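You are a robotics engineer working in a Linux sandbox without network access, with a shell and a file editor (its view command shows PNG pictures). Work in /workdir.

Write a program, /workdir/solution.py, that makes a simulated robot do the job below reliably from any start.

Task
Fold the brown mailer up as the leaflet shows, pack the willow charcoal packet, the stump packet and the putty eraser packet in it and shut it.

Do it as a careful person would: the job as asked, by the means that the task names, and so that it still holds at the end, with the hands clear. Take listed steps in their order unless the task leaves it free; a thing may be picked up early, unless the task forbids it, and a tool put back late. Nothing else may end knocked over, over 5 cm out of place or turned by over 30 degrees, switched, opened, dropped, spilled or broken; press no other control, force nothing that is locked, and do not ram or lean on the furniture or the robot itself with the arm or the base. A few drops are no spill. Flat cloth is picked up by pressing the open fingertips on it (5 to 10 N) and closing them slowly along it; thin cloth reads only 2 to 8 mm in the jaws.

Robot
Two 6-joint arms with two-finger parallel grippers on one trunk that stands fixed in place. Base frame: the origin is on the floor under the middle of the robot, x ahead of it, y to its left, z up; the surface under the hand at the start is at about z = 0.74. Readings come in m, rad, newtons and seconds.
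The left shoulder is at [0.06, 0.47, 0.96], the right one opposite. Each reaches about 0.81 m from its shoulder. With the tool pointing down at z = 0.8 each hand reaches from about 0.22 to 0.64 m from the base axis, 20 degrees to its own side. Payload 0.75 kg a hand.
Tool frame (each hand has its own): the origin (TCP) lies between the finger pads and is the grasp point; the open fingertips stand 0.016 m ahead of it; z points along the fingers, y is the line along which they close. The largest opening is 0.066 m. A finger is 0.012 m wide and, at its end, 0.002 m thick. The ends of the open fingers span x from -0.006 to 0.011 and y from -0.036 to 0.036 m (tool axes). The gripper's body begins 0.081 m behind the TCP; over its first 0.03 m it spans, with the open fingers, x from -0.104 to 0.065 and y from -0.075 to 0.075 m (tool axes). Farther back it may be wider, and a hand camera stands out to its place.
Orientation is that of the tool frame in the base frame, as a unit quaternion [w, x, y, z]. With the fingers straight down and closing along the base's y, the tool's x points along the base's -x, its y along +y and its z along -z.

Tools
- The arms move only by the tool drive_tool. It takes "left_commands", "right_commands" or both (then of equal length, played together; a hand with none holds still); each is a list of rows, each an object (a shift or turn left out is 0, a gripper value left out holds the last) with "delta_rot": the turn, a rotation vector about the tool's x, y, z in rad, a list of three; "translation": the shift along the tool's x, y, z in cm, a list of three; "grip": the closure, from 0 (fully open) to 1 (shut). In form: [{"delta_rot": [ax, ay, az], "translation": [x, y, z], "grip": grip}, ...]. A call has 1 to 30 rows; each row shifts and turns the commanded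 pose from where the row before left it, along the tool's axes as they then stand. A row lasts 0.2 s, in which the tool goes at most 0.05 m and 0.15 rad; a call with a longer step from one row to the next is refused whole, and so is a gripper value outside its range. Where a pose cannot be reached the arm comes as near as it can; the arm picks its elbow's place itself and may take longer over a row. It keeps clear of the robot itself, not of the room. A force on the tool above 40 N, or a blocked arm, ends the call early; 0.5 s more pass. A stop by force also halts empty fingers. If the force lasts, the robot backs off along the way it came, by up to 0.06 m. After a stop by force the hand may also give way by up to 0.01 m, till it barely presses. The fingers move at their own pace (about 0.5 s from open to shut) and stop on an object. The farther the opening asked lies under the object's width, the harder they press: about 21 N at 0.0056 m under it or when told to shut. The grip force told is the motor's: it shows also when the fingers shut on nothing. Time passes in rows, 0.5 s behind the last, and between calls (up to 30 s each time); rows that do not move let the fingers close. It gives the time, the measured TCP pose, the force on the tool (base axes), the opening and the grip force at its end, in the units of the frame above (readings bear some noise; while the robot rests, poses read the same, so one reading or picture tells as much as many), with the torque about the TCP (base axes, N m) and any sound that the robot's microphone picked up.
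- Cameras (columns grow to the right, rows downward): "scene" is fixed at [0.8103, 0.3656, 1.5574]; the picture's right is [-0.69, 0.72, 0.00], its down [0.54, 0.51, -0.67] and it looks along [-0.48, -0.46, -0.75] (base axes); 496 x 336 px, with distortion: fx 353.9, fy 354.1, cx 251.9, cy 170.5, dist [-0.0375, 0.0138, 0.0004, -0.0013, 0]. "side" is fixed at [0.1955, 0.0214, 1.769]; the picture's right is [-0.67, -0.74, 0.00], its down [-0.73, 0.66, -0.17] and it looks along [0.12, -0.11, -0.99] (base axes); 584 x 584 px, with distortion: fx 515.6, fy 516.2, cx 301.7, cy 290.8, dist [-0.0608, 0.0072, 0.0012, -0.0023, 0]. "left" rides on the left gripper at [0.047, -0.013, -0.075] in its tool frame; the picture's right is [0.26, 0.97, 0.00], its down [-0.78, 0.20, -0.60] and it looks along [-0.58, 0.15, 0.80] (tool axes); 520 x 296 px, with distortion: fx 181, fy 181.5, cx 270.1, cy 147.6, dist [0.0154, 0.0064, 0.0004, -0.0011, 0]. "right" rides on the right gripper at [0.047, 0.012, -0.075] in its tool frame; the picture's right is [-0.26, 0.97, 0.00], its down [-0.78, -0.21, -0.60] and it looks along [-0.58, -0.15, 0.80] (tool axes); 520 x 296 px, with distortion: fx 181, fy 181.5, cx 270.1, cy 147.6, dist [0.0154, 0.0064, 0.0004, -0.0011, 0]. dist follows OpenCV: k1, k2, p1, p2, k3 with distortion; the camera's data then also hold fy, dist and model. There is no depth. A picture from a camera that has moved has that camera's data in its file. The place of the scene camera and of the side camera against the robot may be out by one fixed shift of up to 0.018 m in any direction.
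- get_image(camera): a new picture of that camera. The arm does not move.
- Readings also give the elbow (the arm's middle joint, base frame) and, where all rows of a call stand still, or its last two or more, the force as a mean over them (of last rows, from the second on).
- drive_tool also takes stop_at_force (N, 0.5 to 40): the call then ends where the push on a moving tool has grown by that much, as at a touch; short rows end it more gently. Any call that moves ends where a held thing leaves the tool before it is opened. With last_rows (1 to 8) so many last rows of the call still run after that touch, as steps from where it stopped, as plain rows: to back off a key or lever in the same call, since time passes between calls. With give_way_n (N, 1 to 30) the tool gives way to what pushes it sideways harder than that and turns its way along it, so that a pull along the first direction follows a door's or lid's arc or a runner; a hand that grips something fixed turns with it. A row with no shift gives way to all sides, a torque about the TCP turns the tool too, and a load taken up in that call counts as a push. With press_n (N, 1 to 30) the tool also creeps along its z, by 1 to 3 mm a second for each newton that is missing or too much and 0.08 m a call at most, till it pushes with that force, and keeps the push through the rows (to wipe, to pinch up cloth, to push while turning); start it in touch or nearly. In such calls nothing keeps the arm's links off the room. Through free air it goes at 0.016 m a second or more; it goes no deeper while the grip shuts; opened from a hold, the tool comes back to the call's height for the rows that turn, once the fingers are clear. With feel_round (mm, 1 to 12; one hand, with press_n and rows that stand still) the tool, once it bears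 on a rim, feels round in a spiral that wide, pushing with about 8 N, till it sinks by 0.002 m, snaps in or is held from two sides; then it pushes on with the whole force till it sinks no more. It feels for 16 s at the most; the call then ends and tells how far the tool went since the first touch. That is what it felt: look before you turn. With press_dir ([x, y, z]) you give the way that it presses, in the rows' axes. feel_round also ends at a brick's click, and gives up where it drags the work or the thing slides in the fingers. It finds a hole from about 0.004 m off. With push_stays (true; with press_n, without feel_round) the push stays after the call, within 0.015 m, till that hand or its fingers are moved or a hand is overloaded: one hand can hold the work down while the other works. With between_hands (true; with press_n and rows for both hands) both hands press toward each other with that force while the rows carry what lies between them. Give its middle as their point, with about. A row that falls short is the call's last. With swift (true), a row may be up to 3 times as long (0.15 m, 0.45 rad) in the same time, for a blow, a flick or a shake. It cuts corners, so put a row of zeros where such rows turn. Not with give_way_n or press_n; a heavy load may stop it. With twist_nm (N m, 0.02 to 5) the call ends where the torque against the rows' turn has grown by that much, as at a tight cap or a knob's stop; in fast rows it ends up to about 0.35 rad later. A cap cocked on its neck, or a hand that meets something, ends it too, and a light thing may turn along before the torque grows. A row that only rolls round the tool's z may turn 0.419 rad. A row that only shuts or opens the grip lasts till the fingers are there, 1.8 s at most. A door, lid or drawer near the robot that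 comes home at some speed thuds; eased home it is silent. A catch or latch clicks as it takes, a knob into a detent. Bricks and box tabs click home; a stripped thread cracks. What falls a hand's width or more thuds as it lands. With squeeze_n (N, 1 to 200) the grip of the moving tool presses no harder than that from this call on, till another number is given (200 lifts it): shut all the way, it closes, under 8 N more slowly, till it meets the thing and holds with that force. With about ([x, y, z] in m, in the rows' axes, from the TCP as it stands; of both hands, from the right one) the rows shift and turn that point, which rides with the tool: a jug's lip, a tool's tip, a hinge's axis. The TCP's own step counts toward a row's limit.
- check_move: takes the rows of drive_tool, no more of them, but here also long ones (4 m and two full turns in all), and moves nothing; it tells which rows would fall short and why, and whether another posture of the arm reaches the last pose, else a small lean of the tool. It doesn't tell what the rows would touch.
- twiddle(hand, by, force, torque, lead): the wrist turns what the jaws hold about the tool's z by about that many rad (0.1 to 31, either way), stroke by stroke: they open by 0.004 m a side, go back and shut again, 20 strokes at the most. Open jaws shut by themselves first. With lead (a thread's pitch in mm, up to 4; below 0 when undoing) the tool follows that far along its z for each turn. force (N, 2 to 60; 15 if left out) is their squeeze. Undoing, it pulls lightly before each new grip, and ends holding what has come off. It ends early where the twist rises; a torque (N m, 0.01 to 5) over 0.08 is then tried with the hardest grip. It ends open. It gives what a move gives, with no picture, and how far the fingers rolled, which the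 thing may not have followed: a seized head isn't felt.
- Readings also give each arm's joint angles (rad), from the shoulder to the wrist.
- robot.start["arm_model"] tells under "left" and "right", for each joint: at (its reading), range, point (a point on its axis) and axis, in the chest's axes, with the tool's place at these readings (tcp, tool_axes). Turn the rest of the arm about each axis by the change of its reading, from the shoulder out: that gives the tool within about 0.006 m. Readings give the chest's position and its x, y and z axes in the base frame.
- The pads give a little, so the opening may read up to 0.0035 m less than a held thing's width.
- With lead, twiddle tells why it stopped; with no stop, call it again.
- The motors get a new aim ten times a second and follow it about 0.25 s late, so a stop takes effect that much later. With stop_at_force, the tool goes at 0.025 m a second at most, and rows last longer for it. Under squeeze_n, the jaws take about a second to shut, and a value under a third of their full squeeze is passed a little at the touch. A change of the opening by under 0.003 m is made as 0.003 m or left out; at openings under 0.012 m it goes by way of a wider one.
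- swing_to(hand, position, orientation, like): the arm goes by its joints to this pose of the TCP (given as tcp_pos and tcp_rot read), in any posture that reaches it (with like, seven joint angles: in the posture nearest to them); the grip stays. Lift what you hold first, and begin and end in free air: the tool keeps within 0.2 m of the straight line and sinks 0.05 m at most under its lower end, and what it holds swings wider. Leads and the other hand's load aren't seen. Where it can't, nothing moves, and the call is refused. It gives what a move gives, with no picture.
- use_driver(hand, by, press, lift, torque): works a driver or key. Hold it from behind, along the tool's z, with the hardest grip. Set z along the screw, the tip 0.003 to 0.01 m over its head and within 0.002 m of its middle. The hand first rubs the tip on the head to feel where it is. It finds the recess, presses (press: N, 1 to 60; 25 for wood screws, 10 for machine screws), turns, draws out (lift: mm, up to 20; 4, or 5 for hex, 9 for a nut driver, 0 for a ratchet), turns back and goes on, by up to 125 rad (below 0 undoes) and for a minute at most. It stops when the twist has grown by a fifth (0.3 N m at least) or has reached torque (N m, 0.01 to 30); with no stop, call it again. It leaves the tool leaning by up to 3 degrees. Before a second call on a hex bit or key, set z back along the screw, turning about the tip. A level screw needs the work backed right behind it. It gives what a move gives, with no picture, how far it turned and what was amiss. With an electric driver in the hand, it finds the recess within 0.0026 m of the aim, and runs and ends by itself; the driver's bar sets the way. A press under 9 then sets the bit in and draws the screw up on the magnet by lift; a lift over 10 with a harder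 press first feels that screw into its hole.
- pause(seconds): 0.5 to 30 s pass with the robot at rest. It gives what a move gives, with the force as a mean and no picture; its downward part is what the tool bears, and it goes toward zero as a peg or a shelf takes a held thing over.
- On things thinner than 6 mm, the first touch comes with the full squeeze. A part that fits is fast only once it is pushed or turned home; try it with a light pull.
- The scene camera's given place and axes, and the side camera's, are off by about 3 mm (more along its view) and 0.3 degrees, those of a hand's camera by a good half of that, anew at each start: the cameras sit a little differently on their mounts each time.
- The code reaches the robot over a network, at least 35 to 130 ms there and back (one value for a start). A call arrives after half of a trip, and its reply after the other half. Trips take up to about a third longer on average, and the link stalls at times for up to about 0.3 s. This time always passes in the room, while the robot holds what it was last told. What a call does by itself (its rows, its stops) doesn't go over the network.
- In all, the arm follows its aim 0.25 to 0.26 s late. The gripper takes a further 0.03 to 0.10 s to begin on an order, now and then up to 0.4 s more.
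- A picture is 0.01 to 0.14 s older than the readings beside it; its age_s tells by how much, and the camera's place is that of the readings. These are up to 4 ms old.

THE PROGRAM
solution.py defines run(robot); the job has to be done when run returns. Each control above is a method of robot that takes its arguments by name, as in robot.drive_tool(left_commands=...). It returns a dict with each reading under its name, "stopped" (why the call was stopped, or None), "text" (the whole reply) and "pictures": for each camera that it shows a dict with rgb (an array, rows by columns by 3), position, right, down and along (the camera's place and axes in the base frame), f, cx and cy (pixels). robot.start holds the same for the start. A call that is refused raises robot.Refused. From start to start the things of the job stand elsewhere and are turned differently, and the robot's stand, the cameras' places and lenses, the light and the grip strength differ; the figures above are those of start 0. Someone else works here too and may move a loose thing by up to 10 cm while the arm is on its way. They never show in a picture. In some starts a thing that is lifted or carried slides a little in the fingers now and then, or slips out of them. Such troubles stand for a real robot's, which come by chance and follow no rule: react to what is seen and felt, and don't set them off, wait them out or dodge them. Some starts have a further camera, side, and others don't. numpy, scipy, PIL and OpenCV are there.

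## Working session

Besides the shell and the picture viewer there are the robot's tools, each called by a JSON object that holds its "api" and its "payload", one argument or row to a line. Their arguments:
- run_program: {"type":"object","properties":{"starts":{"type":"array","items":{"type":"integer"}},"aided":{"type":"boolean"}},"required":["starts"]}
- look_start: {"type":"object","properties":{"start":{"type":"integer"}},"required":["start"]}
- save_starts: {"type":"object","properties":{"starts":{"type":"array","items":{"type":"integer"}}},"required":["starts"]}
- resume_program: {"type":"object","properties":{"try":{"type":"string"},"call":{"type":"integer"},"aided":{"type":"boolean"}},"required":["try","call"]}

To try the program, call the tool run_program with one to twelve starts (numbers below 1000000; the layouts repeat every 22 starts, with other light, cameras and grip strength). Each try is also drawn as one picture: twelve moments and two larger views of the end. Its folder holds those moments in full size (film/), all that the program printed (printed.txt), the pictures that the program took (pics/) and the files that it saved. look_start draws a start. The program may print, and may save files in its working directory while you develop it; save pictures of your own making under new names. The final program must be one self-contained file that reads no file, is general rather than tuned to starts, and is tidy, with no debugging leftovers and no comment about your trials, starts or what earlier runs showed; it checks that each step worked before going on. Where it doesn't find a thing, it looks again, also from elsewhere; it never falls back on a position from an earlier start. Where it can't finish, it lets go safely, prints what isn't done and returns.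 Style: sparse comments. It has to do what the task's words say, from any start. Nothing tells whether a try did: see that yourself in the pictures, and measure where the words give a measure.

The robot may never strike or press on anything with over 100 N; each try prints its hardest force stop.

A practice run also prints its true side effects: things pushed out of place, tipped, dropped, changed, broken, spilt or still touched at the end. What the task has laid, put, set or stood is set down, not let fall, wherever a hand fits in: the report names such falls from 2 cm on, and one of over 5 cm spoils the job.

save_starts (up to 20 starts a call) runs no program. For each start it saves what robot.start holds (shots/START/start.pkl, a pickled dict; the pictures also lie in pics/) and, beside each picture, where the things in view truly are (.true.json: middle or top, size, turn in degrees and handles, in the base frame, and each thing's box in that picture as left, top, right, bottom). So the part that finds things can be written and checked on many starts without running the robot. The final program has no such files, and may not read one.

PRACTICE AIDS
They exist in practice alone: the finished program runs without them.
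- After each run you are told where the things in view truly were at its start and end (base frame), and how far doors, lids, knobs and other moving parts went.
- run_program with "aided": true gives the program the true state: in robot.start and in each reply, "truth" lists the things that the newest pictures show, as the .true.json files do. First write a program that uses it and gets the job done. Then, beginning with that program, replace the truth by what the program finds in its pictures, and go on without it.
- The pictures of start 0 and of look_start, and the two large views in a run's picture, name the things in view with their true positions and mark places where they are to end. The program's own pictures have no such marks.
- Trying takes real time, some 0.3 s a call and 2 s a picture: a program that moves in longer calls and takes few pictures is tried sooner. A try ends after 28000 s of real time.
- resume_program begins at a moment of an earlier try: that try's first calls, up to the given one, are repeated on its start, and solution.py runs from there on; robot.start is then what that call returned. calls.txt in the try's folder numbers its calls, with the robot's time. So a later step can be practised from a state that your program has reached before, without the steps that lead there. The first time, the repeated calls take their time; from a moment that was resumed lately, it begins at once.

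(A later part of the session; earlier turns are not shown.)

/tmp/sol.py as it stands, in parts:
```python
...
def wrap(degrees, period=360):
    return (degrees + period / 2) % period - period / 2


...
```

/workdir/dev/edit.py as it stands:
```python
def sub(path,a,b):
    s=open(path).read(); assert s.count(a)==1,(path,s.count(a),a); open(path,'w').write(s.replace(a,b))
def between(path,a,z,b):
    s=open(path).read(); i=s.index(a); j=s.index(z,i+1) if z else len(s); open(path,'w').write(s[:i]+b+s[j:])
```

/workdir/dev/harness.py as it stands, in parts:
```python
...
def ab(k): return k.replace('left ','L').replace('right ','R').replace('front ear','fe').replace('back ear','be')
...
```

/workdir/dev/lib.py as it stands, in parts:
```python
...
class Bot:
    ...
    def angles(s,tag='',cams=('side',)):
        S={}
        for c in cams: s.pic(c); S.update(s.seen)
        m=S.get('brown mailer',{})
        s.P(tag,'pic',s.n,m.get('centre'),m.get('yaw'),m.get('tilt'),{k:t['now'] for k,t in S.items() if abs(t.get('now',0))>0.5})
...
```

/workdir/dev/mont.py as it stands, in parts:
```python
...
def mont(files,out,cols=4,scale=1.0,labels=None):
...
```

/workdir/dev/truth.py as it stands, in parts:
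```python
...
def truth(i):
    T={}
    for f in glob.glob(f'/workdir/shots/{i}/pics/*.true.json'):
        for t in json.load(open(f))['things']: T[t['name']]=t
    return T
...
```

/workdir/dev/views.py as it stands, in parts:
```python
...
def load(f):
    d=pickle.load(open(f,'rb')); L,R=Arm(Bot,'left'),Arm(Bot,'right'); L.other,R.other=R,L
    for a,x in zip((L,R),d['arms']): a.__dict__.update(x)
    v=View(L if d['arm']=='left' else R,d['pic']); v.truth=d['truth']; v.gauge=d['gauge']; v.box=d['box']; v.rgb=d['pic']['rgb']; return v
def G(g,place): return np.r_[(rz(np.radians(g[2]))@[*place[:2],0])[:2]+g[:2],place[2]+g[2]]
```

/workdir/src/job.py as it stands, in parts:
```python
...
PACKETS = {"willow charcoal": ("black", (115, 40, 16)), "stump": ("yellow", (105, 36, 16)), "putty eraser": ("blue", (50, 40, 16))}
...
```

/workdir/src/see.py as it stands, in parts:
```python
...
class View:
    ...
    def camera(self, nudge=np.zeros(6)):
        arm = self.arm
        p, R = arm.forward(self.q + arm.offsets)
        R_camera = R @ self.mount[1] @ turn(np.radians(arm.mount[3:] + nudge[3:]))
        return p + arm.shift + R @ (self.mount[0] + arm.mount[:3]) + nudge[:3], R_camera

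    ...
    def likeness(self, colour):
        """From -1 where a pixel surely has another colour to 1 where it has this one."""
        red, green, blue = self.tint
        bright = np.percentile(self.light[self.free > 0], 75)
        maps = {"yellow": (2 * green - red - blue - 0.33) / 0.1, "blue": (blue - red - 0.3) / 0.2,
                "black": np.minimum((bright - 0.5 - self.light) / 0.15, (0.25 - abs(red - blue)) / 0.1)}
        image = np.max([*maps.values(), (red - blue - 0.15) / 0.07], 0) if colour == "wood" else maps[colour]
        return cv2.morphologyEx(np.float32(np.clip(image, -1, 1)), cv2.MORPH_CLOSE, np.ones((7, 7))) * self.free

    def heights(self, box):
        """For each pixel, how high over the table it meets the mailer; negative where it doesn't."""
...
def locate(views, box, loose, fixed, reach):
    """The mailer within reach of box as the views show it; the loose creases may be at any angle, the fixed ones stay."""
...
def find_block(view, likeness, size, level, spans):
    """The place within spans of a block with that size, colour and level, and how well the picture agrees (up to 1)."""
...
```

View /workdir/runs/087_start1/film.png

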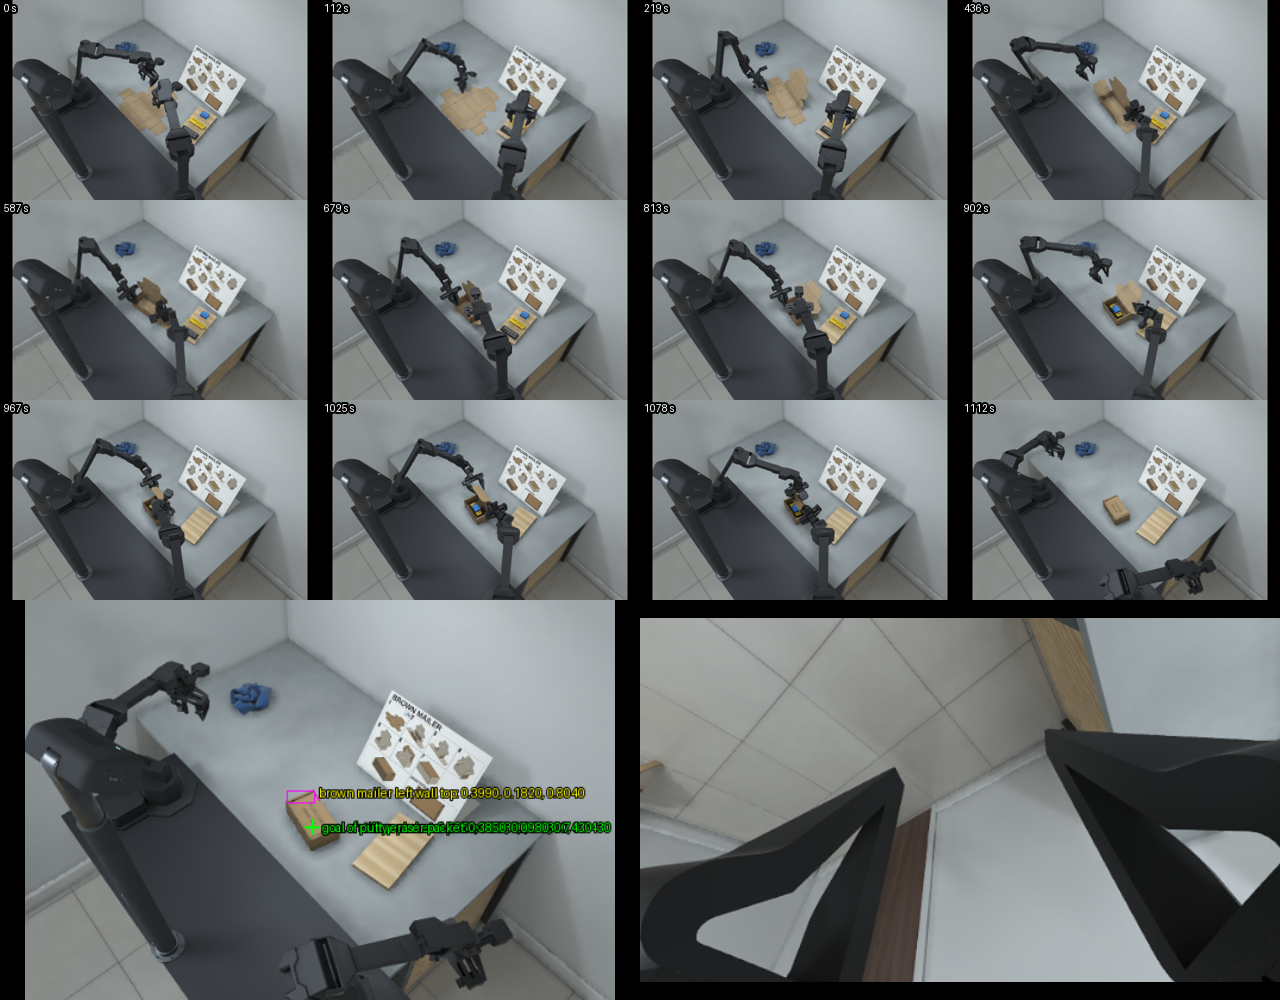

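```bash
cd /workdir; cat runs/087_start1/log.txt | cut -c1-200 | sed -E 's/ +/ /g' | grep -v "astride\|ear held\|squeezed\|^ over\|^ open\|^ shut"; ls runs/087_start18/pics | awk -F_ '$1>=280 && $1<=326' | grep png | tr '\n' ' '; cat dev/mont.py
```

```text
CAL 0.87 0.84 0.81 0.86 0.84 0.80 0.86 0.83 0.81 0.84 0.86 0.79 0.82 0.84 box [315. 183.3 -2.1] left [-0.1 -0.1 0.1 1. 1.6 -1.3] [-0.4 0.3 -0.6] right [-0. 0.2 0.4 0.9 -0.1 -1.6] [ 0.4 -0.
true [320.9 180.8 -2.7]
board [ 508. -148.1 100.1] 0.87
SAVED begin call 35
 turned #43 (319 180 -3.4) Lbe=57 tips [ 77.3 110.7 41.3] [78.3 85.6 5.3] w 43.9 err [3.4 0.5 4.8] F [-5.6, 8.5, 12.2]
look l #47 t104 (316 173 -2.8) Lbe=22 ag 0.84 | z 1 tilt 0 err [-0.9 -1.6 0.4] 
station [348. 274. -21.] 14.22
look l #62 t131 (344 272 -18.8) back=32 Lbe=25 ag 0.71 | z 1 tilt 0 err [-1.7 -0.1 0.1] 
look l #79 t164 (335 281 -21.6) back=72 Lbe=3 ag 0.74 | z -0 tilt 0 err [-1.2 -0.9 0.1] 
 turned #88 (335 280 -20.7) Lfe=24 tips [-78.2 108.4 36.6] [-78.9 86.3 5.7] w 38.0 err [-2.9 0. -2. ] F [-2.7, 4.4, 4.3]
look l #92 t188 (336 272 -19.5) Lfe=22 ag 0.78 | z 1 tilt 0 err [ 1.1 -2.4 -0.1] 
station [390. 238. -14.] 16.91
look l #106 t209 (381 232 -16.9) front=18 Lfe=24 ag 0.83 | z -0 tilt 0 err [-0.7 -0. -0.1] 
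look l #123 t266 (374 221 -19.4) front=85 Lfe=1 ag 0.81 | z -0 tilt 0 err [ 0.4 -0.4 0.1] 
SAVED walls call 124
station [374.1 220.9 -19.4] 13.90
look l #131 t276 (376 222 -19.5) ag 0.77 | z 1 tilt 1 err [ 0.3 -0.8 -0.1] 
look l #135 t280 (373 222 -19.0) ag 0.76 | z -0 tilt 0 err [-1.4 0.6 0.2] 
 ear #142 (371 225 -18.7) front=80 back=66 Lfe=153 Rfe=-9 Rbe=-2 | l at [-28.7 52. 22.6] err [ 0.1 -1.2 2.7] w 0.0 | r at [-57.7 -50.9 45.6] err [-2.5 1.3 -0.1] w 2.2
look l #150 t342 (374 222 -19.0) Lfe=91 ag 0.80 | z -0 tilt 0 err [-0. -0.8 -0.2] 
station [390. 148. -7.] 17.41
look l #159 t355 (393 147 -6.9) ag 0.77 | z 1 tilt 0 err [ 1.5 -0.6 -0. ] 
 ear #165 (396 146 -7.1) front=87 Lfe=92 Lbe=146 | l at [34. 56.4 21.3] err [ 0.1 0.7 -2.3] w 0.0 | r at [ 69.2 -70.9 40.3] err [ 6. -1.8 0.7] w 1.8
look l #170 t383 (393 147 -6.8) Lbe=71 ag 0.73 | z 1 tilt 0 err [-0.5 -0.6 -0. ] 
station [393.4 147.4 -6.8] 15.67
 before #176 (392 147 -6.7) tips [-26.2 240.1 5.3] [-25.7 207.3 34.6] w 43.9 err [-2.4 -0.3 -1.8] F [2.4, 1.8, 4.2]
 side up #180 (393 146 -6.3) Lbe=90 Louter=90 Ltop=8 Linner=7 | l at [-26. 61.9 121.7] err [-2.2 0.6 -3.7] w 44.1 | r at [ 69.1 -71. 41.3] err [ 3.1 -1.5 -0.2] w 1.8
look l #186 t409 (393 150 -6.6) Louter=24 ag 0.82 | z 1 tilt 0 err [ 0.7 -0.1 0.2] 
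station [393.1 149.6 -6.6] 19.97
 before #192 (385 150 -6.3) back=74 Louter=32 Ltop=1 Linner=1 tips [-14.6 240.5 6.4] [-14.8 207.9 35.7] w 43.9 err [ 1.1 0.9 -0.7] F [-5.4, -0.5, 4.7]
 side up #196 (389 150 -6.4) back=87 Louter=90 Ltop=10 Linner=8 | l at [-21.1 60.3 122.5] err [-0.9 0.3 -2.9] w 44.1 | r at [ 54. -71.1 46.4] err [0.3 1.4 2.5] w 1.8
look l #202 t436 (391 149 -6.6) Louter=43 ag 0.78 | z 1 tilt 0 err [-0.6 -1.6 0.3] 
station [362. 166. 7.] 15.33
look l #207 t440 (365 165 7.0) ag 0.81 | z 2 tilt 1 err [ 0.6 -0.6 0.3] 
 down #214 [90.1 98.6 44.4] tab [42.99, 12.13] w 48.2 at [-6.3 67. 7.3] f/b 86 90 tilt 0 
 down #216 [90. 98.3 44.3] tab [42.65, 12.52] w 48.2 at [-6. 66.8 8.5] f/b 86 90 tilt 0 
 call 222 ['heard: click']
 tilted #223 [ 90.4 79.7 100.7] tab [82.01, 1.53] w 11.5 at [-6. 87.4 8.6] f/b 86 91 tilt 0 
 pressed #229 [90.4 84.1 95.2] tab [80.71, 1.01] w 5.9 at [-2.9 83.4 66.4] f/b 90 91 tilt 0 
look l #234 t481 (368 165 6.9) ag 0.81 | z -0 tilt 0 err [ 0.8 -0.1 0.5] Ltop+9
SAVED left_side call 235
board [ 508.6 -152.2 100. ] 0.91
station [368.1 165.4 6.9] 10.78
look r #244 t500 (379 177 13.8) ag 0.77 | z 1 tilt 0 err [ 2. 2.6 -0.1] 
TROUBLE #248 folding the right back ear panel | Trouble('the right arm cannot reach [476. 80. 770.]') ['at_side:277', 'sweep_ear:195', 'move:242', 'play:229', 'joints:183']
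look r #258 t532 (379 174 7.5) Rbe=-1 ag 0.86 | z 1 tilt 0 err [ 0.4 0.7 -0.8] 
station [348. 166. 7.] 13.52
look r #267 t542 (355 174 9.8) ag 0.63 | z 3 tilt 2 err [0.5 3.7 0.6] 
 ear #274 (354 169 8.7) front=91 back=90 Ltop=95 Linner=84 Rbe=165 Router=-5 | l at [-50.3 46.5 50.6] err [ 4.4 -3.3 6.2] w 2.5 | r at [ 34.7 -46.7 15.1] err [ 2.4 2.1 -0.8] w 0.0
look r #279 t600 (354 171 9.4) Rbe=94 ag 0.67 | z 3 tilt 2 err [0.3 2.7 0.4] Rbe-6
station [353.8 171.2 9.4] 19.89
 ear #285 (352 167 8.0) Rfe=146 Rbe=99 Router=-1 | l at [-50.3 46.1 50.1] err [ 2.9 -3.8 5.7] w 2.5 | r at [-20.4 -55.8 16. ] err [ 5.4 -3.6 0.1] w 0.0
look r #289 t649 (353 170 8.5) Rfe=83 ag 0.80 | z 2 tilt 1 err [0.9 2.7 0.1] Rfe-4
station [348. 148. 0.] 20.05
look r #294 t654 (348 149 0.2) ag 0.76 | z 1 tilt 1 err [ 1.4 1.6 -0. ] Rfe-3
 before #300 (340 145 -1.9) tips [ -8.9 -200.7 38.5] [ -7.8 -233.6 8.5] w 44.5 err [0.2 2. 1.8] F [-4.5, -4.5, 4.6]
 side up #304 (342 145 -1.4) Router=90 Rtop=11 Rinner=10 | l at [-51. 46. 50.4] err [-0.9 -3.3 4. ] w 2.3 | r at [-13.5 -57.3 128.7] err [ 4. -0.9 3.3] w 44.6
look r #309 t678 (346 144 -1.6) Router=45 ag 0.69 | z 2 tilt 1 err [ 1.9 -0.8 -0.7] 
station [362. 112. 0.] 16.48
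look r #314 t683 (365 116 0.7) ag 0.58 | z 2 tilt 1 err [ 2.1 0.6 -0.3] Rfe-3
 down #321 [90.2 99.1 45.4] tab [-44.34, 11.01] w 47.7 at [ -4.2 -67.4 9.5] f/b 90 90 tilt 0 
 down #322 [90.2 99.1 45.4] tab [-44.34, 11.01] w 47.7 at [ -4.2 -67.4 9.5] f/b 90 90 tilt 0 
 call 328 ['heard: click']
 tilted #329 [ 90.4 79.8 100.5] tab [-81.89, 1.52] w 12.2 at [ -3.3 -87.4 8.9] f/b 90 90 tilt 0 
 pressed #335 [90.5 88.7 90.6] tab [-80.68, 0.44] w 5.4 at [ -0.8 -82.3 69.5] f/b 90 90 tilt 0 
look r #338 t719 (369 116 1.1) ag 0.67 | z -0 tilt 0 err [ 1.3 0. -0.5] 
SAVED right_side call 339
station [368.7 116. 1.1] 25.05
 lid back #343 (368 116 1.7) back=86 lid=-78 Rbe=89 | l at [-51. 45.3 50.1] err [ 6.7 -3. 5.8] w 2.5 | r at [120.8 -42.1 79.3] err [-6.4 7.1 5.3] w 0.0
look r #346 t732 (367 115 1.7) lid=-41 ag 0.72 | z 1 tilt 0 err [-0.8 -1.2 -0.1] Rtop+5 Rinner-6
board [ 507.3 -151.4 99.8] 0.75
spot willow charcoal 0.74 [ 423.5 -166.6 99.4] 18
 err [-1.9 -6.1 -0.2 0. ] local [ 48.6 -282.6 0. ]
grasp 1 22 15
station [376. 94. -7.] 18.91
look r #353 t740 (372 95 -7.7) ag 0.78 | z 1 tilt 0 err [-0. 0.5 -0.2] Rtop+5 Rinner-6
spot willow charcoal
TROUBLE #356 packing the willow charcoal packet | Trouble('the willow charcoal packet is not where it was') ['<lambda>:363', 'transfer:347']
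look r #366 t760 (374 97 -8.1) ag 0.77 | z 1 tilt 0 err [ 1.7 0.7 -0.2] Rtop+5
spot willow charcoal
spot willow charcoal
board [ 507.4 -149. 100. ] 0.76
spot willow charcoal 0.69 [ 423.9 -165. 99.7] 18
 err [-1.6 -4.6 0.1 0. ] local [ 86.3 -252.6 0. ]
grasp 1 22 15
station [373.8 97.2 -8.1] 17.89
look r #378 t773 (386 101 -2.8) ag 0.81 | z 2 tilt 1 err [ 1.5 0.3 -0.2] Rinner-6
spot willow charcoal 0.46 [ 423.4 -162.9 99.9] 18
 err [-2.1 -2.4 0.3 0. ] local [ 50.4 -261.7 0. ]
 down #390 (384 100 -3.3) back=89 Rfe=90 Rinner=90 tips [17.4 6.4 9.6] [-21.7 5.8 9.3] w 39.1 err [-0.9 -0.3 -0.3] F [1.7, 2.4, 4.5]
look r #395 t804 (384 99 -4.1) ag 0.79 | z 1 tilt 0 err [ 1.1 0. -0. ] Rtop+5 Rinner-6
spot willow charcoal 0.85 [382.8 109.3 87.2] 2.80
 err [ 3. 5.1 -0.4 -0.2] local [-2.1 10.6 0. ]
board [ 508.2 -149.3 99.9] 0.80
spot stump 0.98 [ 508. -149.3 100. ] 18
 err [-1.3 -3.7 0.5 0. ] local [ 141.1 -238.5 0. ]
grasp 1 22 15
station [376. 94. -7.] 18.91
look r #402 t812 (374 97 -8.8) ag 0.77 | z 2 tilt 1 err [0.4 0.7 0.2] Rtop+5 Rinner-6
spot stump 0.98 [ 507.7 -148.5 100.2] 18
 err [-1.6 -2.8 0.6 0. ] local [ 169.3 -221.7 0. ]
 down #415 (375 95 -9.1) Rtop=89 tips [14.7 7.6 28.6] [-20.2 7.4 28.5] w 34.9 err [1. 0.9 2.7] F [-10.8, -18.5, 6.3]
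look r #420 t845 (377 95 -8.7) ag 0.80 | z 2 tilt 1 err [1.5 0.7 0.4] Rtop+5 Rinner-6
spot stump 0.93 [382.7 111.4 83.4] 2.80 0.99 [374.9 103.9 82. ] 18.80
 err [ 2. 2.8 1.5 -1.2] local [-3.1 8.8 0. ]
board [ 507.4 -150.3 99.8] 0.79
spot putty eraser 0.75 [ 591.6 -135.4 99.6] 18
 err [-0.6 -3.6 0.1 0. ] local [ 247.2 -195.1 0. ]
grasp 1 22 15
station [376.6 94.7 -8.7] 18.48
spot putty eraser 0.94 [ 591.3 -133.7 99.8] 18
 err [-0.9 -2. 0.2 0. ] local [ 246.6 -193.5 0. ]
 down #435 (375 93 -9.6) tips [18.3 7.2 42. ] [-20.9 6.6 41.9] w 39.2 err [0.1 0.3 0.1] F [9.1, 14.6, 3.9]
look r #440 t879 (376 94 -9.1) ag 0.81 | z 1 tilt 0 err [0.8 0.8 0.3] Rtop+5 Rinner-6
spot putty eraser 0.79 [394.8 121.2 171.8] 2.80 0.80 [385.1 111.9 164.4] 18.80 0.85 [375.9 102.2 82.6] 34.80
 err [ 3. 4.2 0.1 -1.2] local [-1.2 8.2 0. ]
SAVED packets call 441
station [375.7 94. -9.1] 8.31
look r #445 t885 (374 96 -9.0) lid=-40 ag 0.79 | z 1 tilt 0 err [-0.3 -0.3 0.3] Rtop+5
look l #452 t902 (374 97 -8.9) lid=-41 ag 0.70 | z 1 tilt 0 err [-0.8 0.5 -0. ] Rtop+5 Rinner-6
 tuck over (374 96 -8.2) back=90 lid=-40 tuck=136 z 1 tilt 0 | l [185.7 40.4 26.9] w 1.8 | r [172.8 -49.7 -0.5] w 1.8
look l #467 t931 (375 98 -8.5) tuck=69 lid=-40 ag 0.71 | z 1 tilt 0 err [-0.6 2.4 -0.3] Rtop+5 Rinner-6
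look r #479 t957 (376 96 -8.2) ag 0.81 | z 3 tilt 2 err [1.9 0. 0.4] tuck-4
 tuck over (376 96 -9.8) back? lid=-4 tuck=68 z 3 tilt 3 | l [172.4 53.4 7.8] w 1.8 | r [163.1 -89.6 31. ] w 1.8
 tuck wing 130 (376 98 -7.6) back=91 lid=-4 tuck=68 z 4 tilt 4 | l [174.4 52.2 3.1] w 1.8 | r [173.1 -49.8 -27.2] [169. -48.5 32.5] w 59.9
look l #504 t999 (383 100 -10.1) ag 0.62 | z 4 tilt 4 err [ 4.4 -0.6 -1. ] lid+6 tuck-6 Rtop+5 Rinner-6
 tuck over (385 100 -9.5) back? lid=-5 tuck=68 z 4 tilt 4 | l [160.2 90.2 36.4] w 1.8 | r [169.4 -45.4 12.3] w 6.7
 tuck wing 130 (384 100 -11.3) back=91 lid=-5 tuck=68 z 4 tilt 4 | l [170.2 50.4 31.8] [174.8 52.4 -27.9] w 59.9 | r [169.7 -44.3 5.7] w 6.5
 wing #525 (384 100 -11.9) lid=-4 tuck=68 Lwing=148 Rwing=172 | l at [ 59.3 46.3 121. ] err [ 3.5 3. -0.9] w 59.9 | r at [ 49.3 -43.9 118.6] err [ 4.8 -0.6 -3.3] w 6.5
look l #528 t1065 (386 99 -11.9) Lwing=90 lid=1 ag 0.59 | z 3 tilt 3 err [ 2.6 -1.1 -0.2] lid+6 tuck-8 Rtop+5 Rinner-6
look l #532 t1069 (381 98 -11.8) lid=26 tuck=66 ag 0.76 | z 3 tilt 3 err [-0.2 -2.5 0.5] lid+4 Lwing+3 Rtop+5 Rinner-6
 tuck caged (380 101 -12.4) back=91 lid=22 tuck=134 z 3 tilt 3 | l [169.8 21.5 -1.8] [184.9 21.3 33.8] w 38.7 | r [167.5 -44.2 2.6] w 6.5
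 tuck tuck in (379 101 -12.8) back=91 lid=50 tuck=132 z -0 tilt 0 | l [170. 21.9 -1.1] [183.7 21.1 34.9] w 38.5 | r [ 218.5 -152.7 -100.9] [ 233.1 -155.4 -68.6] w 35.5
 tuck pressed (376 102 -11.9) back=91 lid=92 tuck=88 z -0 tilt 0 | l [166.9 20.9 -1.3] [221. 20.9 -13.3] w 55.4 | r [ 125.1 -154.2 -144.4] [ 157.4 -156.3 -129.9] w 35.5
located 2 0.77 0.73 5.50
located 3 0.65 0.92 5.78
look l #557 t1101 (375 103 -11.6) lid=94 tuck=90 ag 0.77 | z -0 tilt 0 err [-0.5 0.5 0.4] Rwing-3 Rtop+5 Rinner-6
SAVED lid call 558
FINISHED t1101
280_scene.png 286_scene.png 290_right.png 291_scene.png 295_right.png 296_scene.png 302_scene.png 306_right.png 307_scene.png 311_right.png 312_scene.png 317_right.png 321_scene.png 326_right.png import sys,cv2,numpy as np
def mont(files,out,cols=4,scale=1.0,labels=None):
    ims=[cv2.imread(f) if isinstance(f,str) else f for f in files]
    ims=[cv2.resize(i,None,fx=scale,fy=scale,interpolation=cv2.INTER_AREA if scale<1 else cv2.INTER_CUBIC) for i in ims]
    h=max(i.shape[0] for i in ims); w=max(i.shape[1] for i in ims)
    rows=(len(ims)+cols-1)//cols
    M=np.zeros((rows*h,cols*w,3),np.uint8)
    for k,i in enumerate(ims):
        r,c=divmod(k,cols); M[r*h:r*h+i.shape[0],c*w:c*w+i.shape[1]]=i
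        lab=labels[k] if labels else (files[k].split('/')[-1] if isinstance(files[k],str) else str(k))
        cv2.putText(M,str(lab),(c*w+3,r*h+14),0,0.45,(0,255,255),1)
    cv2.imwrite(out,M)
if __name__=='__main__':
    mont(sys.argv[4:],sys.argv[1],int(sys.argv[2]),float(sys.argv[3]))
```

```bash
cd /workdir; python3 - <<'EOF'
import sys,pickle,glob; sys.path[:0]=['/workdir/src','/workdir/dev']
from harness import *
for f in sorted(glob.glob('runs/087_start18/l*.pkl')):
    n=int(f[-8:-4])
    if 255<n<320:
        d=pickle.load(open(f,'rb')); print(n,[(ab(k),round(d['truth'].angles[k]),round(d['est'].angles[k]),k in d['seen']) for k in ('right back ear','right front ear','right outer','right top')])
from mont import mont
import cv2
def pic(run,n): return cv2.cvtColor(np.uint8(pickle.load(open(f'runs/{run}/v{n:04d}.pkl','rb'))['pic']['rgb']),cv2.COLOR_RGB2BGR)
print(sorted(glob.glob('runs/087_start1/v03[5-9]*')))
mont([pic('087_start18',275),pic('087_start18',280),pic('087_start1',186),pic('087_start1',356)],'v/a.png',2,1.3)
EOF
```

```text
260 [('Rbe', 86, 84, True), ('Rfe', -9, -9, False), ('Router', 0, 0, False), ('Rtop', 0, 0, False)]
265 [('Rbe', 84, 84, False), ('Rfe', -9, -9, False), ('Router', 0, 0, False), ('Rtop', 0, 0, False)]
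275 [('Rbe', 85, 85, False), ('Rfe', 88, 85, True), ('Router', 0, 0, False), ('Rtop', 0, 0, False)]
280 [('Rbe', 85, 85, False), ('Rfe', 88, 86, True), ('Router', 0, 0, False), ('Rtop', 0, 0, False)]
299 [('Rbe', 74, 82, True), ('Rfe', 88, 86, True), ('Router', 9, 9, False), ('Rtop', 0, 0, False)]
318 [('Rbe', 74, 78, True), ('Rfe', 88, 86, True), ('Router', 10, 10, False), ('Rtop', 0, 0, False)]Traceback (most recent call last):
  File "<stdin>", line 4, in <module>
ValueError: invalid literal for int() with base 10: 'side'
```

View /workdir/v/a.png

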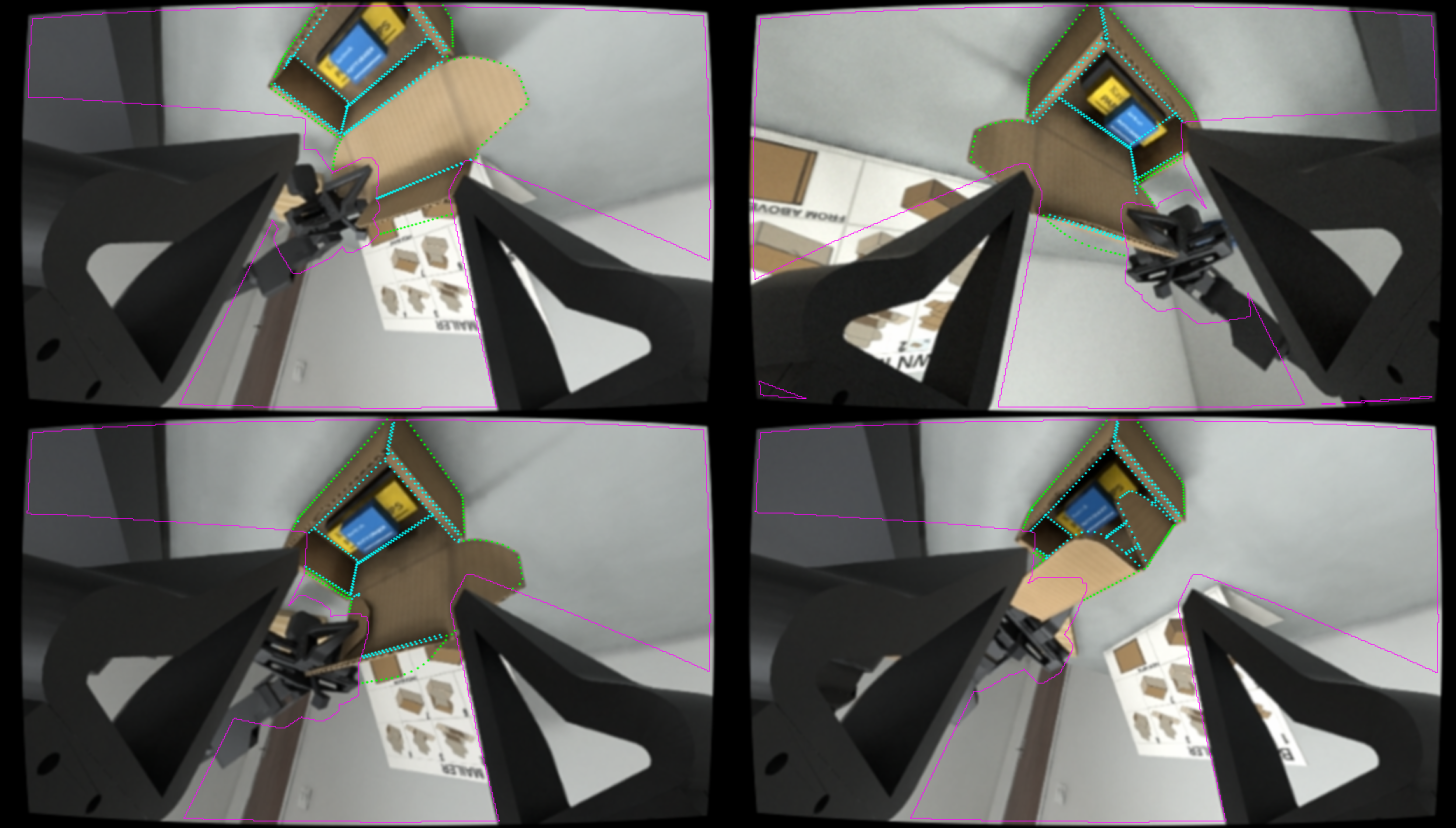

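```bash
cd /workdir; cat dev/relook.py dev/vis.py dev/views.py; python3 - <<'EOF'
import sys,pickle,glob; sys.path[:0]=['/workdir/src','/workdir/dev']
from harness import *
from mont import mont
import cv2
def pic(run,n): return cv2.cvtColor(np.uint8(pickle.load(open(f'runs/{run}/v{n:04d}.pkl','rb'))['pic']['rgb']),cv2.COLOR_RGB2BGR)
print(sorted(glob.glob('runs/087_start1/v03[5-9]*')))
mont([pic('087_start18',275),pic('087_start18',280),pic('087_start1',186),pic('087_start1',356)],'v/a.png',2,1.3)
EOF
```

```text
"python3 dev/relook.py RUN [numbers]: locate again offline; with numbers draws them"
import sys; sys.path[:0]=['/workdir/dev']
from views import *
from vis import *
from mont import mont
import time
def ab(k): return k.replace('left ','L').replace('right ','R').replace('front ear','fe').replace('back ear','be')
if __name__=='__main__':
  ims=[]
  for run in sys.argv[1].split(','):
    for f in sorted(glob.glob(f'/workdir/runs/{run}/l0*.pkl')):
        n=int(f[-8:-4])
        if sys.argv[2:] and str(n) not in sys.argv[2:]: continue
        d=pickle.load(open(f,'rb')); vs=[load(f'/workdir/runs/{run}/v%04d.pkl'%k) for k in d['views']]; t=time.time(); e=locate(vs[-2:],d["before"],d["loose"],d.get("fixed",{k for k in PANELS if k.split()[-1] not in("lid","tuck","wing")}),28); b=d['truth']
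        print(run,n,vs[0].arm.name[0],e.place-b.place,'ag %.2f'%e.agreement,' '.join('%s %.0f>%.0f(%.0f)'%(ab(k),d['before'].angles[k],e.angles[k],b.angles[k]) for k in b.angles if k in d['seen'] and (k in d['loose'] or abs(e.angles[k]-b.angles[k])>3)),'%.1fs'%(time.time()-t))
        if sys.argv[2:]: ims+=[draw(vs[0],e)]
  if ims: mont(ims,'/workdir/v/a.png',2,0.7 if len(ims)>2 else 0.9,['']*len(ims))
import sys; sys.path[:0]=['/workdir/src','/workdir/dev']
from see import *
def picture(view,s=2):
    im=np.clip(np.exp(view.colour)-10,0,255).astype(np.uint8)[:,:,::-1].copy(); im=cv2.resize(im,None,fx=s,fy=s,interpolation=cv2.INTER_CUBIC)
    c,_=cv2.findContours(cv2.resize(view.free,None,fx=s,fy=s,interpolation=cv2.INTER_NEAREST).astype(np.uint8),cv2.RETR_LIST,cv2.CHAIN_APPROX_SIMPLE); cv2.drawContours(im,c,-1,(255,0,255),1); return im
def dots(im,px,col,s=2,r=1):
    for p in px: cv2.circle(im,tuple(np.int32(np.clip((p+0.5)*s-0.5,-1e4,1e4)*8)),r*8,col,-1,cv2.LINE_AA,3)
def draw(view,box,s=2,outline=None):
    im=picture(view,s); o=outline or Outline(view,box,view.camera()); dots(im,o.pixels[o.outer],(0,255,0),s); dots(im,o.pixels[~o.outer],(255,255,0),s); return im
class Bot:
    def __init__(s,start): s.start=start
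def arms(start):
    b=Bot(start); L,R=Arm(b,'left'),Arm(b,'right'); L.other,R.other=R,L; return L,R
"rebuilds saved views offline"
import sys,glob,pickle; sys.path[:0]=['/workdir/src','/workdir/dev']
from see import *
np.set_printoptions(precision=2,suppress=True,linewidth=200)
_start=pickle.load(open('/workdir/shots/0/start.pkl','rb'))
class Bot: start=_start
def load(f):
    d=pickle.load(open(f,'rb')); L,R=Arm(Bot,'left'),Arm(Bot,'right'); L.other,R.other=R,L
    for a,x in zip((L,R),d['arms']): a.__dict__.update(x)
    v=View(L if d['arm']=='left' else R,d['pic']); v.truth=d['truth']; v.gauge=d['gauge']; v.box=d['box']; v.rgb=d['pic']['rgb']; return v
def G(g,place): return np.r_[(rz(np.radians(g[2]))@[*place[:2],0])[:2]+g[:2],place[2]+g[2]]
['runs/087_start1/v0353.pkl', 'runs/087_start1/v0356.pkl', 'runs/087_start1/v0366.pkl', 'runs/087_start1/v0369.pkl', 'runs/087_start1/v0375.pkl', 'runs/087_start1/v0378.pkl', 'runs/087_start1/v0381.pkl', 'runs/087_start1/v0395.pkl', 'runs/087_start1/v0398.pkl']
```

View /workdir/v/a.png

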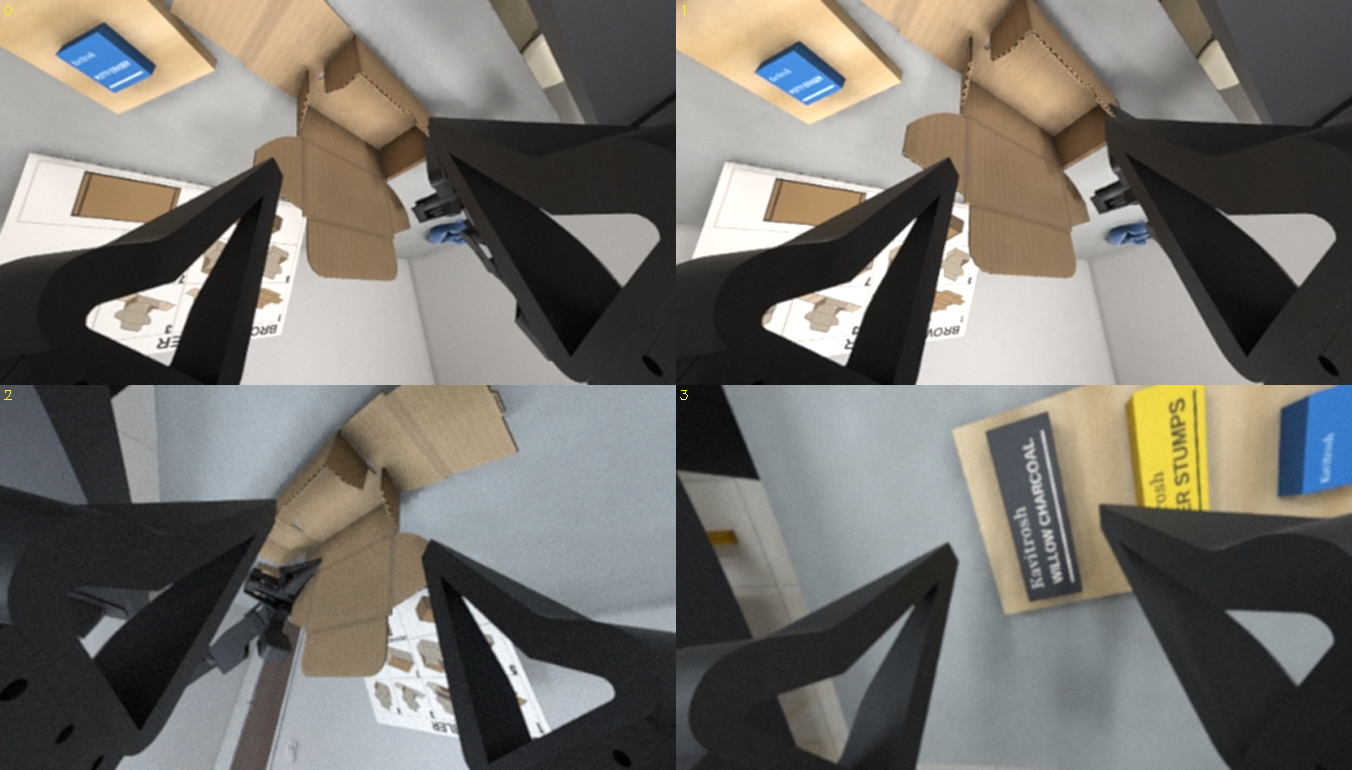

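```bash
cd /workdir; python3 - <<'EOF'
import sys; sys.path.insert(0,'/workdir/dev')
from edit import *
E='/workdir/src/see.py'
sub(E,'''        return cv2.morphologyEx(np.float32(np.clip(image, -1, 1)), cv2.MORPH_CLOSE, np.ones((7, 7))) * self.free
''','''        image = np.float32(np.where(self.free, np.clip(image, -1, 1), -1))
        lettering = int(12 * self.focal[0] / (self.camera()[0][2] - TABLE - 30)) | 1
        return cv2.morphologyEx(image, cv2.MORPH_CLOSE, np.ones((lettering, lettering))) * self.free
''')
EOF
cat > /tmp/t2.py <<'EOF'
import sys; sys.path[:0]=['/workdir/dev']
from views import *
from job import PACKETS
for run,ns in (('087_start18',(260,265,275,280)),('087_start1',(279,289,294)),('082_start6',range(364,470))):
  for n in ns:
    try: d=pickle.load(open(f'runs/{run}/l{n:04d}.pkl','rb'))
    except: continue
    vs=[load(f'/workdir/runs/{run}/v%04d.pkl'%k) for k in d['views']]; loose=('right back ear','right front ear')
    e=locate(vs[-2:],d['before'],loose,d.get('fixed',set()),28); print(run,n,[(round(e.angles[k]),round(e.doubt[k],1),round(d['truth'].angles[k]),k in d['seen']) for k in loose])
for run in ('087_start1','082_start6','080_start18'):
  for f in sorted(glob.glob(f'runs/{run}/v0*.pkl')):
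    n=int(f[-8:-4])
    if n<340 or glob.glob(f.replace('/v0','/l0')): continue
    v=load(f)
    if v.arm.name!='right': continue
    for name,(c,size) in PACKETS.items():
        t=v.truth.get(name+' packet')
        if not t: continue
        lv=1000*t['centre'][2]-748; g=G(v.gauge,[*(1000*np.array(t['centre'][:2])),t['yaw']])
        pl,q=find_block(v,v.likeness(c)*(v.heights(v.box)<lv+16),size,lv,g[:2,None]+[-50,50])
        print(run,n,name[:6],'h %.0f lv %.0f q %.2f'%(v.camera()[0][2]-740,lv,q),np.r_[(pl-g)[:2],wrap(pl[2]-g[2],180)].round(1))
EOF
python3 /tmp/t2.py 2>&1 | grep -v "q 0.[0-2]\|q -"
```

```text
087_start18 260 [(84, np.float64(1.3), 86, True), (-9, np.float64(1.2), -9, False)]
087_start18 265 [(84, np.float64(1.1), 84, False), (-10, np.float64(2.5), -9, False)]
087_start18 275 [(68, np.float64(1.2), 85, False), (86, np.float64(1.7), 88, True)]
087_start18 280 [(68, np.float64(1.3), 85, False), (86, np.float64(1.1), 88, True)]
087_start1 279 [(94, np.float64(1.4), 99, True), (-18, np.float64(6.0), -9, False)]
087_start1 289 [(77, np.float64(1.3), 92, False), (83, np.float64(1.7), 87, True)]
087_start1 294 [(78, np.float64(1.0), 91, False), (84, np.float64(1.2), 87, True)]
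082_start6 394 [(-3, np.float64(1.2), -3, False), (-7, np.float64(1.2), -8, True)]
082_start6 414 [(86, np.float64(1.3), 91, True), (-8, np.float64(1.2), 0, False)]
082_start6 430 [(73, np.float64(1.3), 86, False), (84, np.float64(1.7), 91, True)]
082_start6 456 [(85, np.float64(1.5), 86, False), (86, np.float64(1.8), 91, True)]
082_start6 464 [(87, np.float64(1.1), 86, False), (86, np.float64(1.3), 91, True)]
087_start1 349 willow h 342 lv 18 q 0.75 [-1.8 -6.2  0. ]
087_start1 349 stump h 342 lv 18 q 0.98 [-1.9 -5.9  0.5]
087_start1 349 putty  h 342 lv 18 q 0.73 [-0.3 -4.6  0.3]
087_start1 356 willow h 195 lv 18 q 0.77 [-1.8 -3.9  0.2]
087_start1 356 stump h 195 lv 18 q 0.43 [-7.8 29.5 -0.6]
087_start1 356 putty  h 195 lv 18 q 0.40 [-0.6 -2.9  0.8]
087_start1 369 willow h 261 lv 18 q 0.57 [ 1.7 -4.1  1.6]
087_start1 375 willow h 343 lv 18 q 0.69 [-1.6 -4.6  0.1]
087_start1 375 stump h 343 lv 18 q 0.98 [-1.7 -3.3  0.8]
087_start1 375 putty  h 343 lv 18 q 0.73 [-0.1 -2.   1.3]
087_start1 381 willow h 195 lv 18 q 0.79 [-2.1 -2.4  0.3]
087_start1 381 stump h 195 lv 18 q 0.45 [-7.  26.7 -0.4]
087_start1 381 putty  h 195 lv 18 q 0.40 [-0.  -1.2  0.5]
087_start1 398 willow h 339 lv 3 q 0.75 [-2.  -0.  -0.5]
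087_start1 398 stump h 339 lv 18 q 0.98 [-1.4 -3.5  0.6]
087_start1 398 putty  h 339 lv 18 q 0.74 [ 0.4 -2.6 -0.3]
087_start1 405 stump h 191 lv 18 q 0.98 [-1.6 -2.9  0.5]
087_start1 405 putty  h 191 lv 18 q 0.46 [ -7.8   1.6 -88.5]
087_start1 423 stump h 340 lv 20 q 0.93 [-3.9 -0.3  0.8]
087_start1 423 putty  h 340 lv 18 q 0.75 [-0.5 -3.6 -0.4]
087_start1 425 putty  h 192 lv 18 q 0.94 [-0.9 -1.9  0.3]
082_start6 367 willow h 388 lv 18 q 0.78 [-1.9 -2.9  0.1]
082_start6 367 stump h 388 lv 18 q 0.99 [-2.4 -3.5  0.3]
082_start6 367 putty  h 388 lv 18 q 0.87 [-1.7 -2.1 -0. ]
082_start6 523 willow h 348 lv 18 q 0.82 [-4.6 -2.7 -0.5]
082_start6 523 stump h 348 lv 18 q 1.00 [-5.1 -2.9  0.5]
082_start6 523 putty  h 348 lv 18 q 0.87 [-3.8 -2.1  0.4]
082_start6 534 willow h 203 lv 18 q 0.91 [-4.9 -2.5  0.5]
082_start6 534 stump h 203 lv 18 q 0.52 [-4.8 -3.   0. ]
082_start6 534 putty  h 203 lv 18 q 0.46 [-5.4 -1.1  1.2]
082_start6 568 stump h 348 lv 18 q 0.99 [-4.7 -2.6  0.6]
082_start6 568 putty  h 348 lv 18 q 0.87 [-3.5 -1.6  0.6]
082_start6 571 stump h 204 lv 18 q 0.99 [-3.8 -1.8  0.3]
082_start6 571 putty  h 204 lv 18 q 0.32 [ -4.5  -8.5 -88. ]
082_start6 601 putty  h 348 lv 18 q 0.88 [-3.9 -1.8  0.1]
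082_start6 604 putty  h 200 lv 18 q 0.94 [-2.8 -0.6  0.2]
080_start18 573 willow h 312 lv 18 q 0.77 [ 1.5 -1.6 -0.2]
080_start18 573 stump h 312 lv 18 q 0.99 [ 1.7 -1.5 -0.5]
080_start18 573 putty  h 312 lv 18 q 0.74 [ 3.7  0.3 -1.1]
080_start18 610 stump h 307 lv 18 q 0.98 [ 1.5 -1.1 -0.3]
080_start18 610 putty  h 307 lv 18 q 0.75 [ 3.4  0.6 -0.5]
080_start18 645 putty  h 314 lv 18 q 0.74 [ 2.9 -0.3 -2. ]
```

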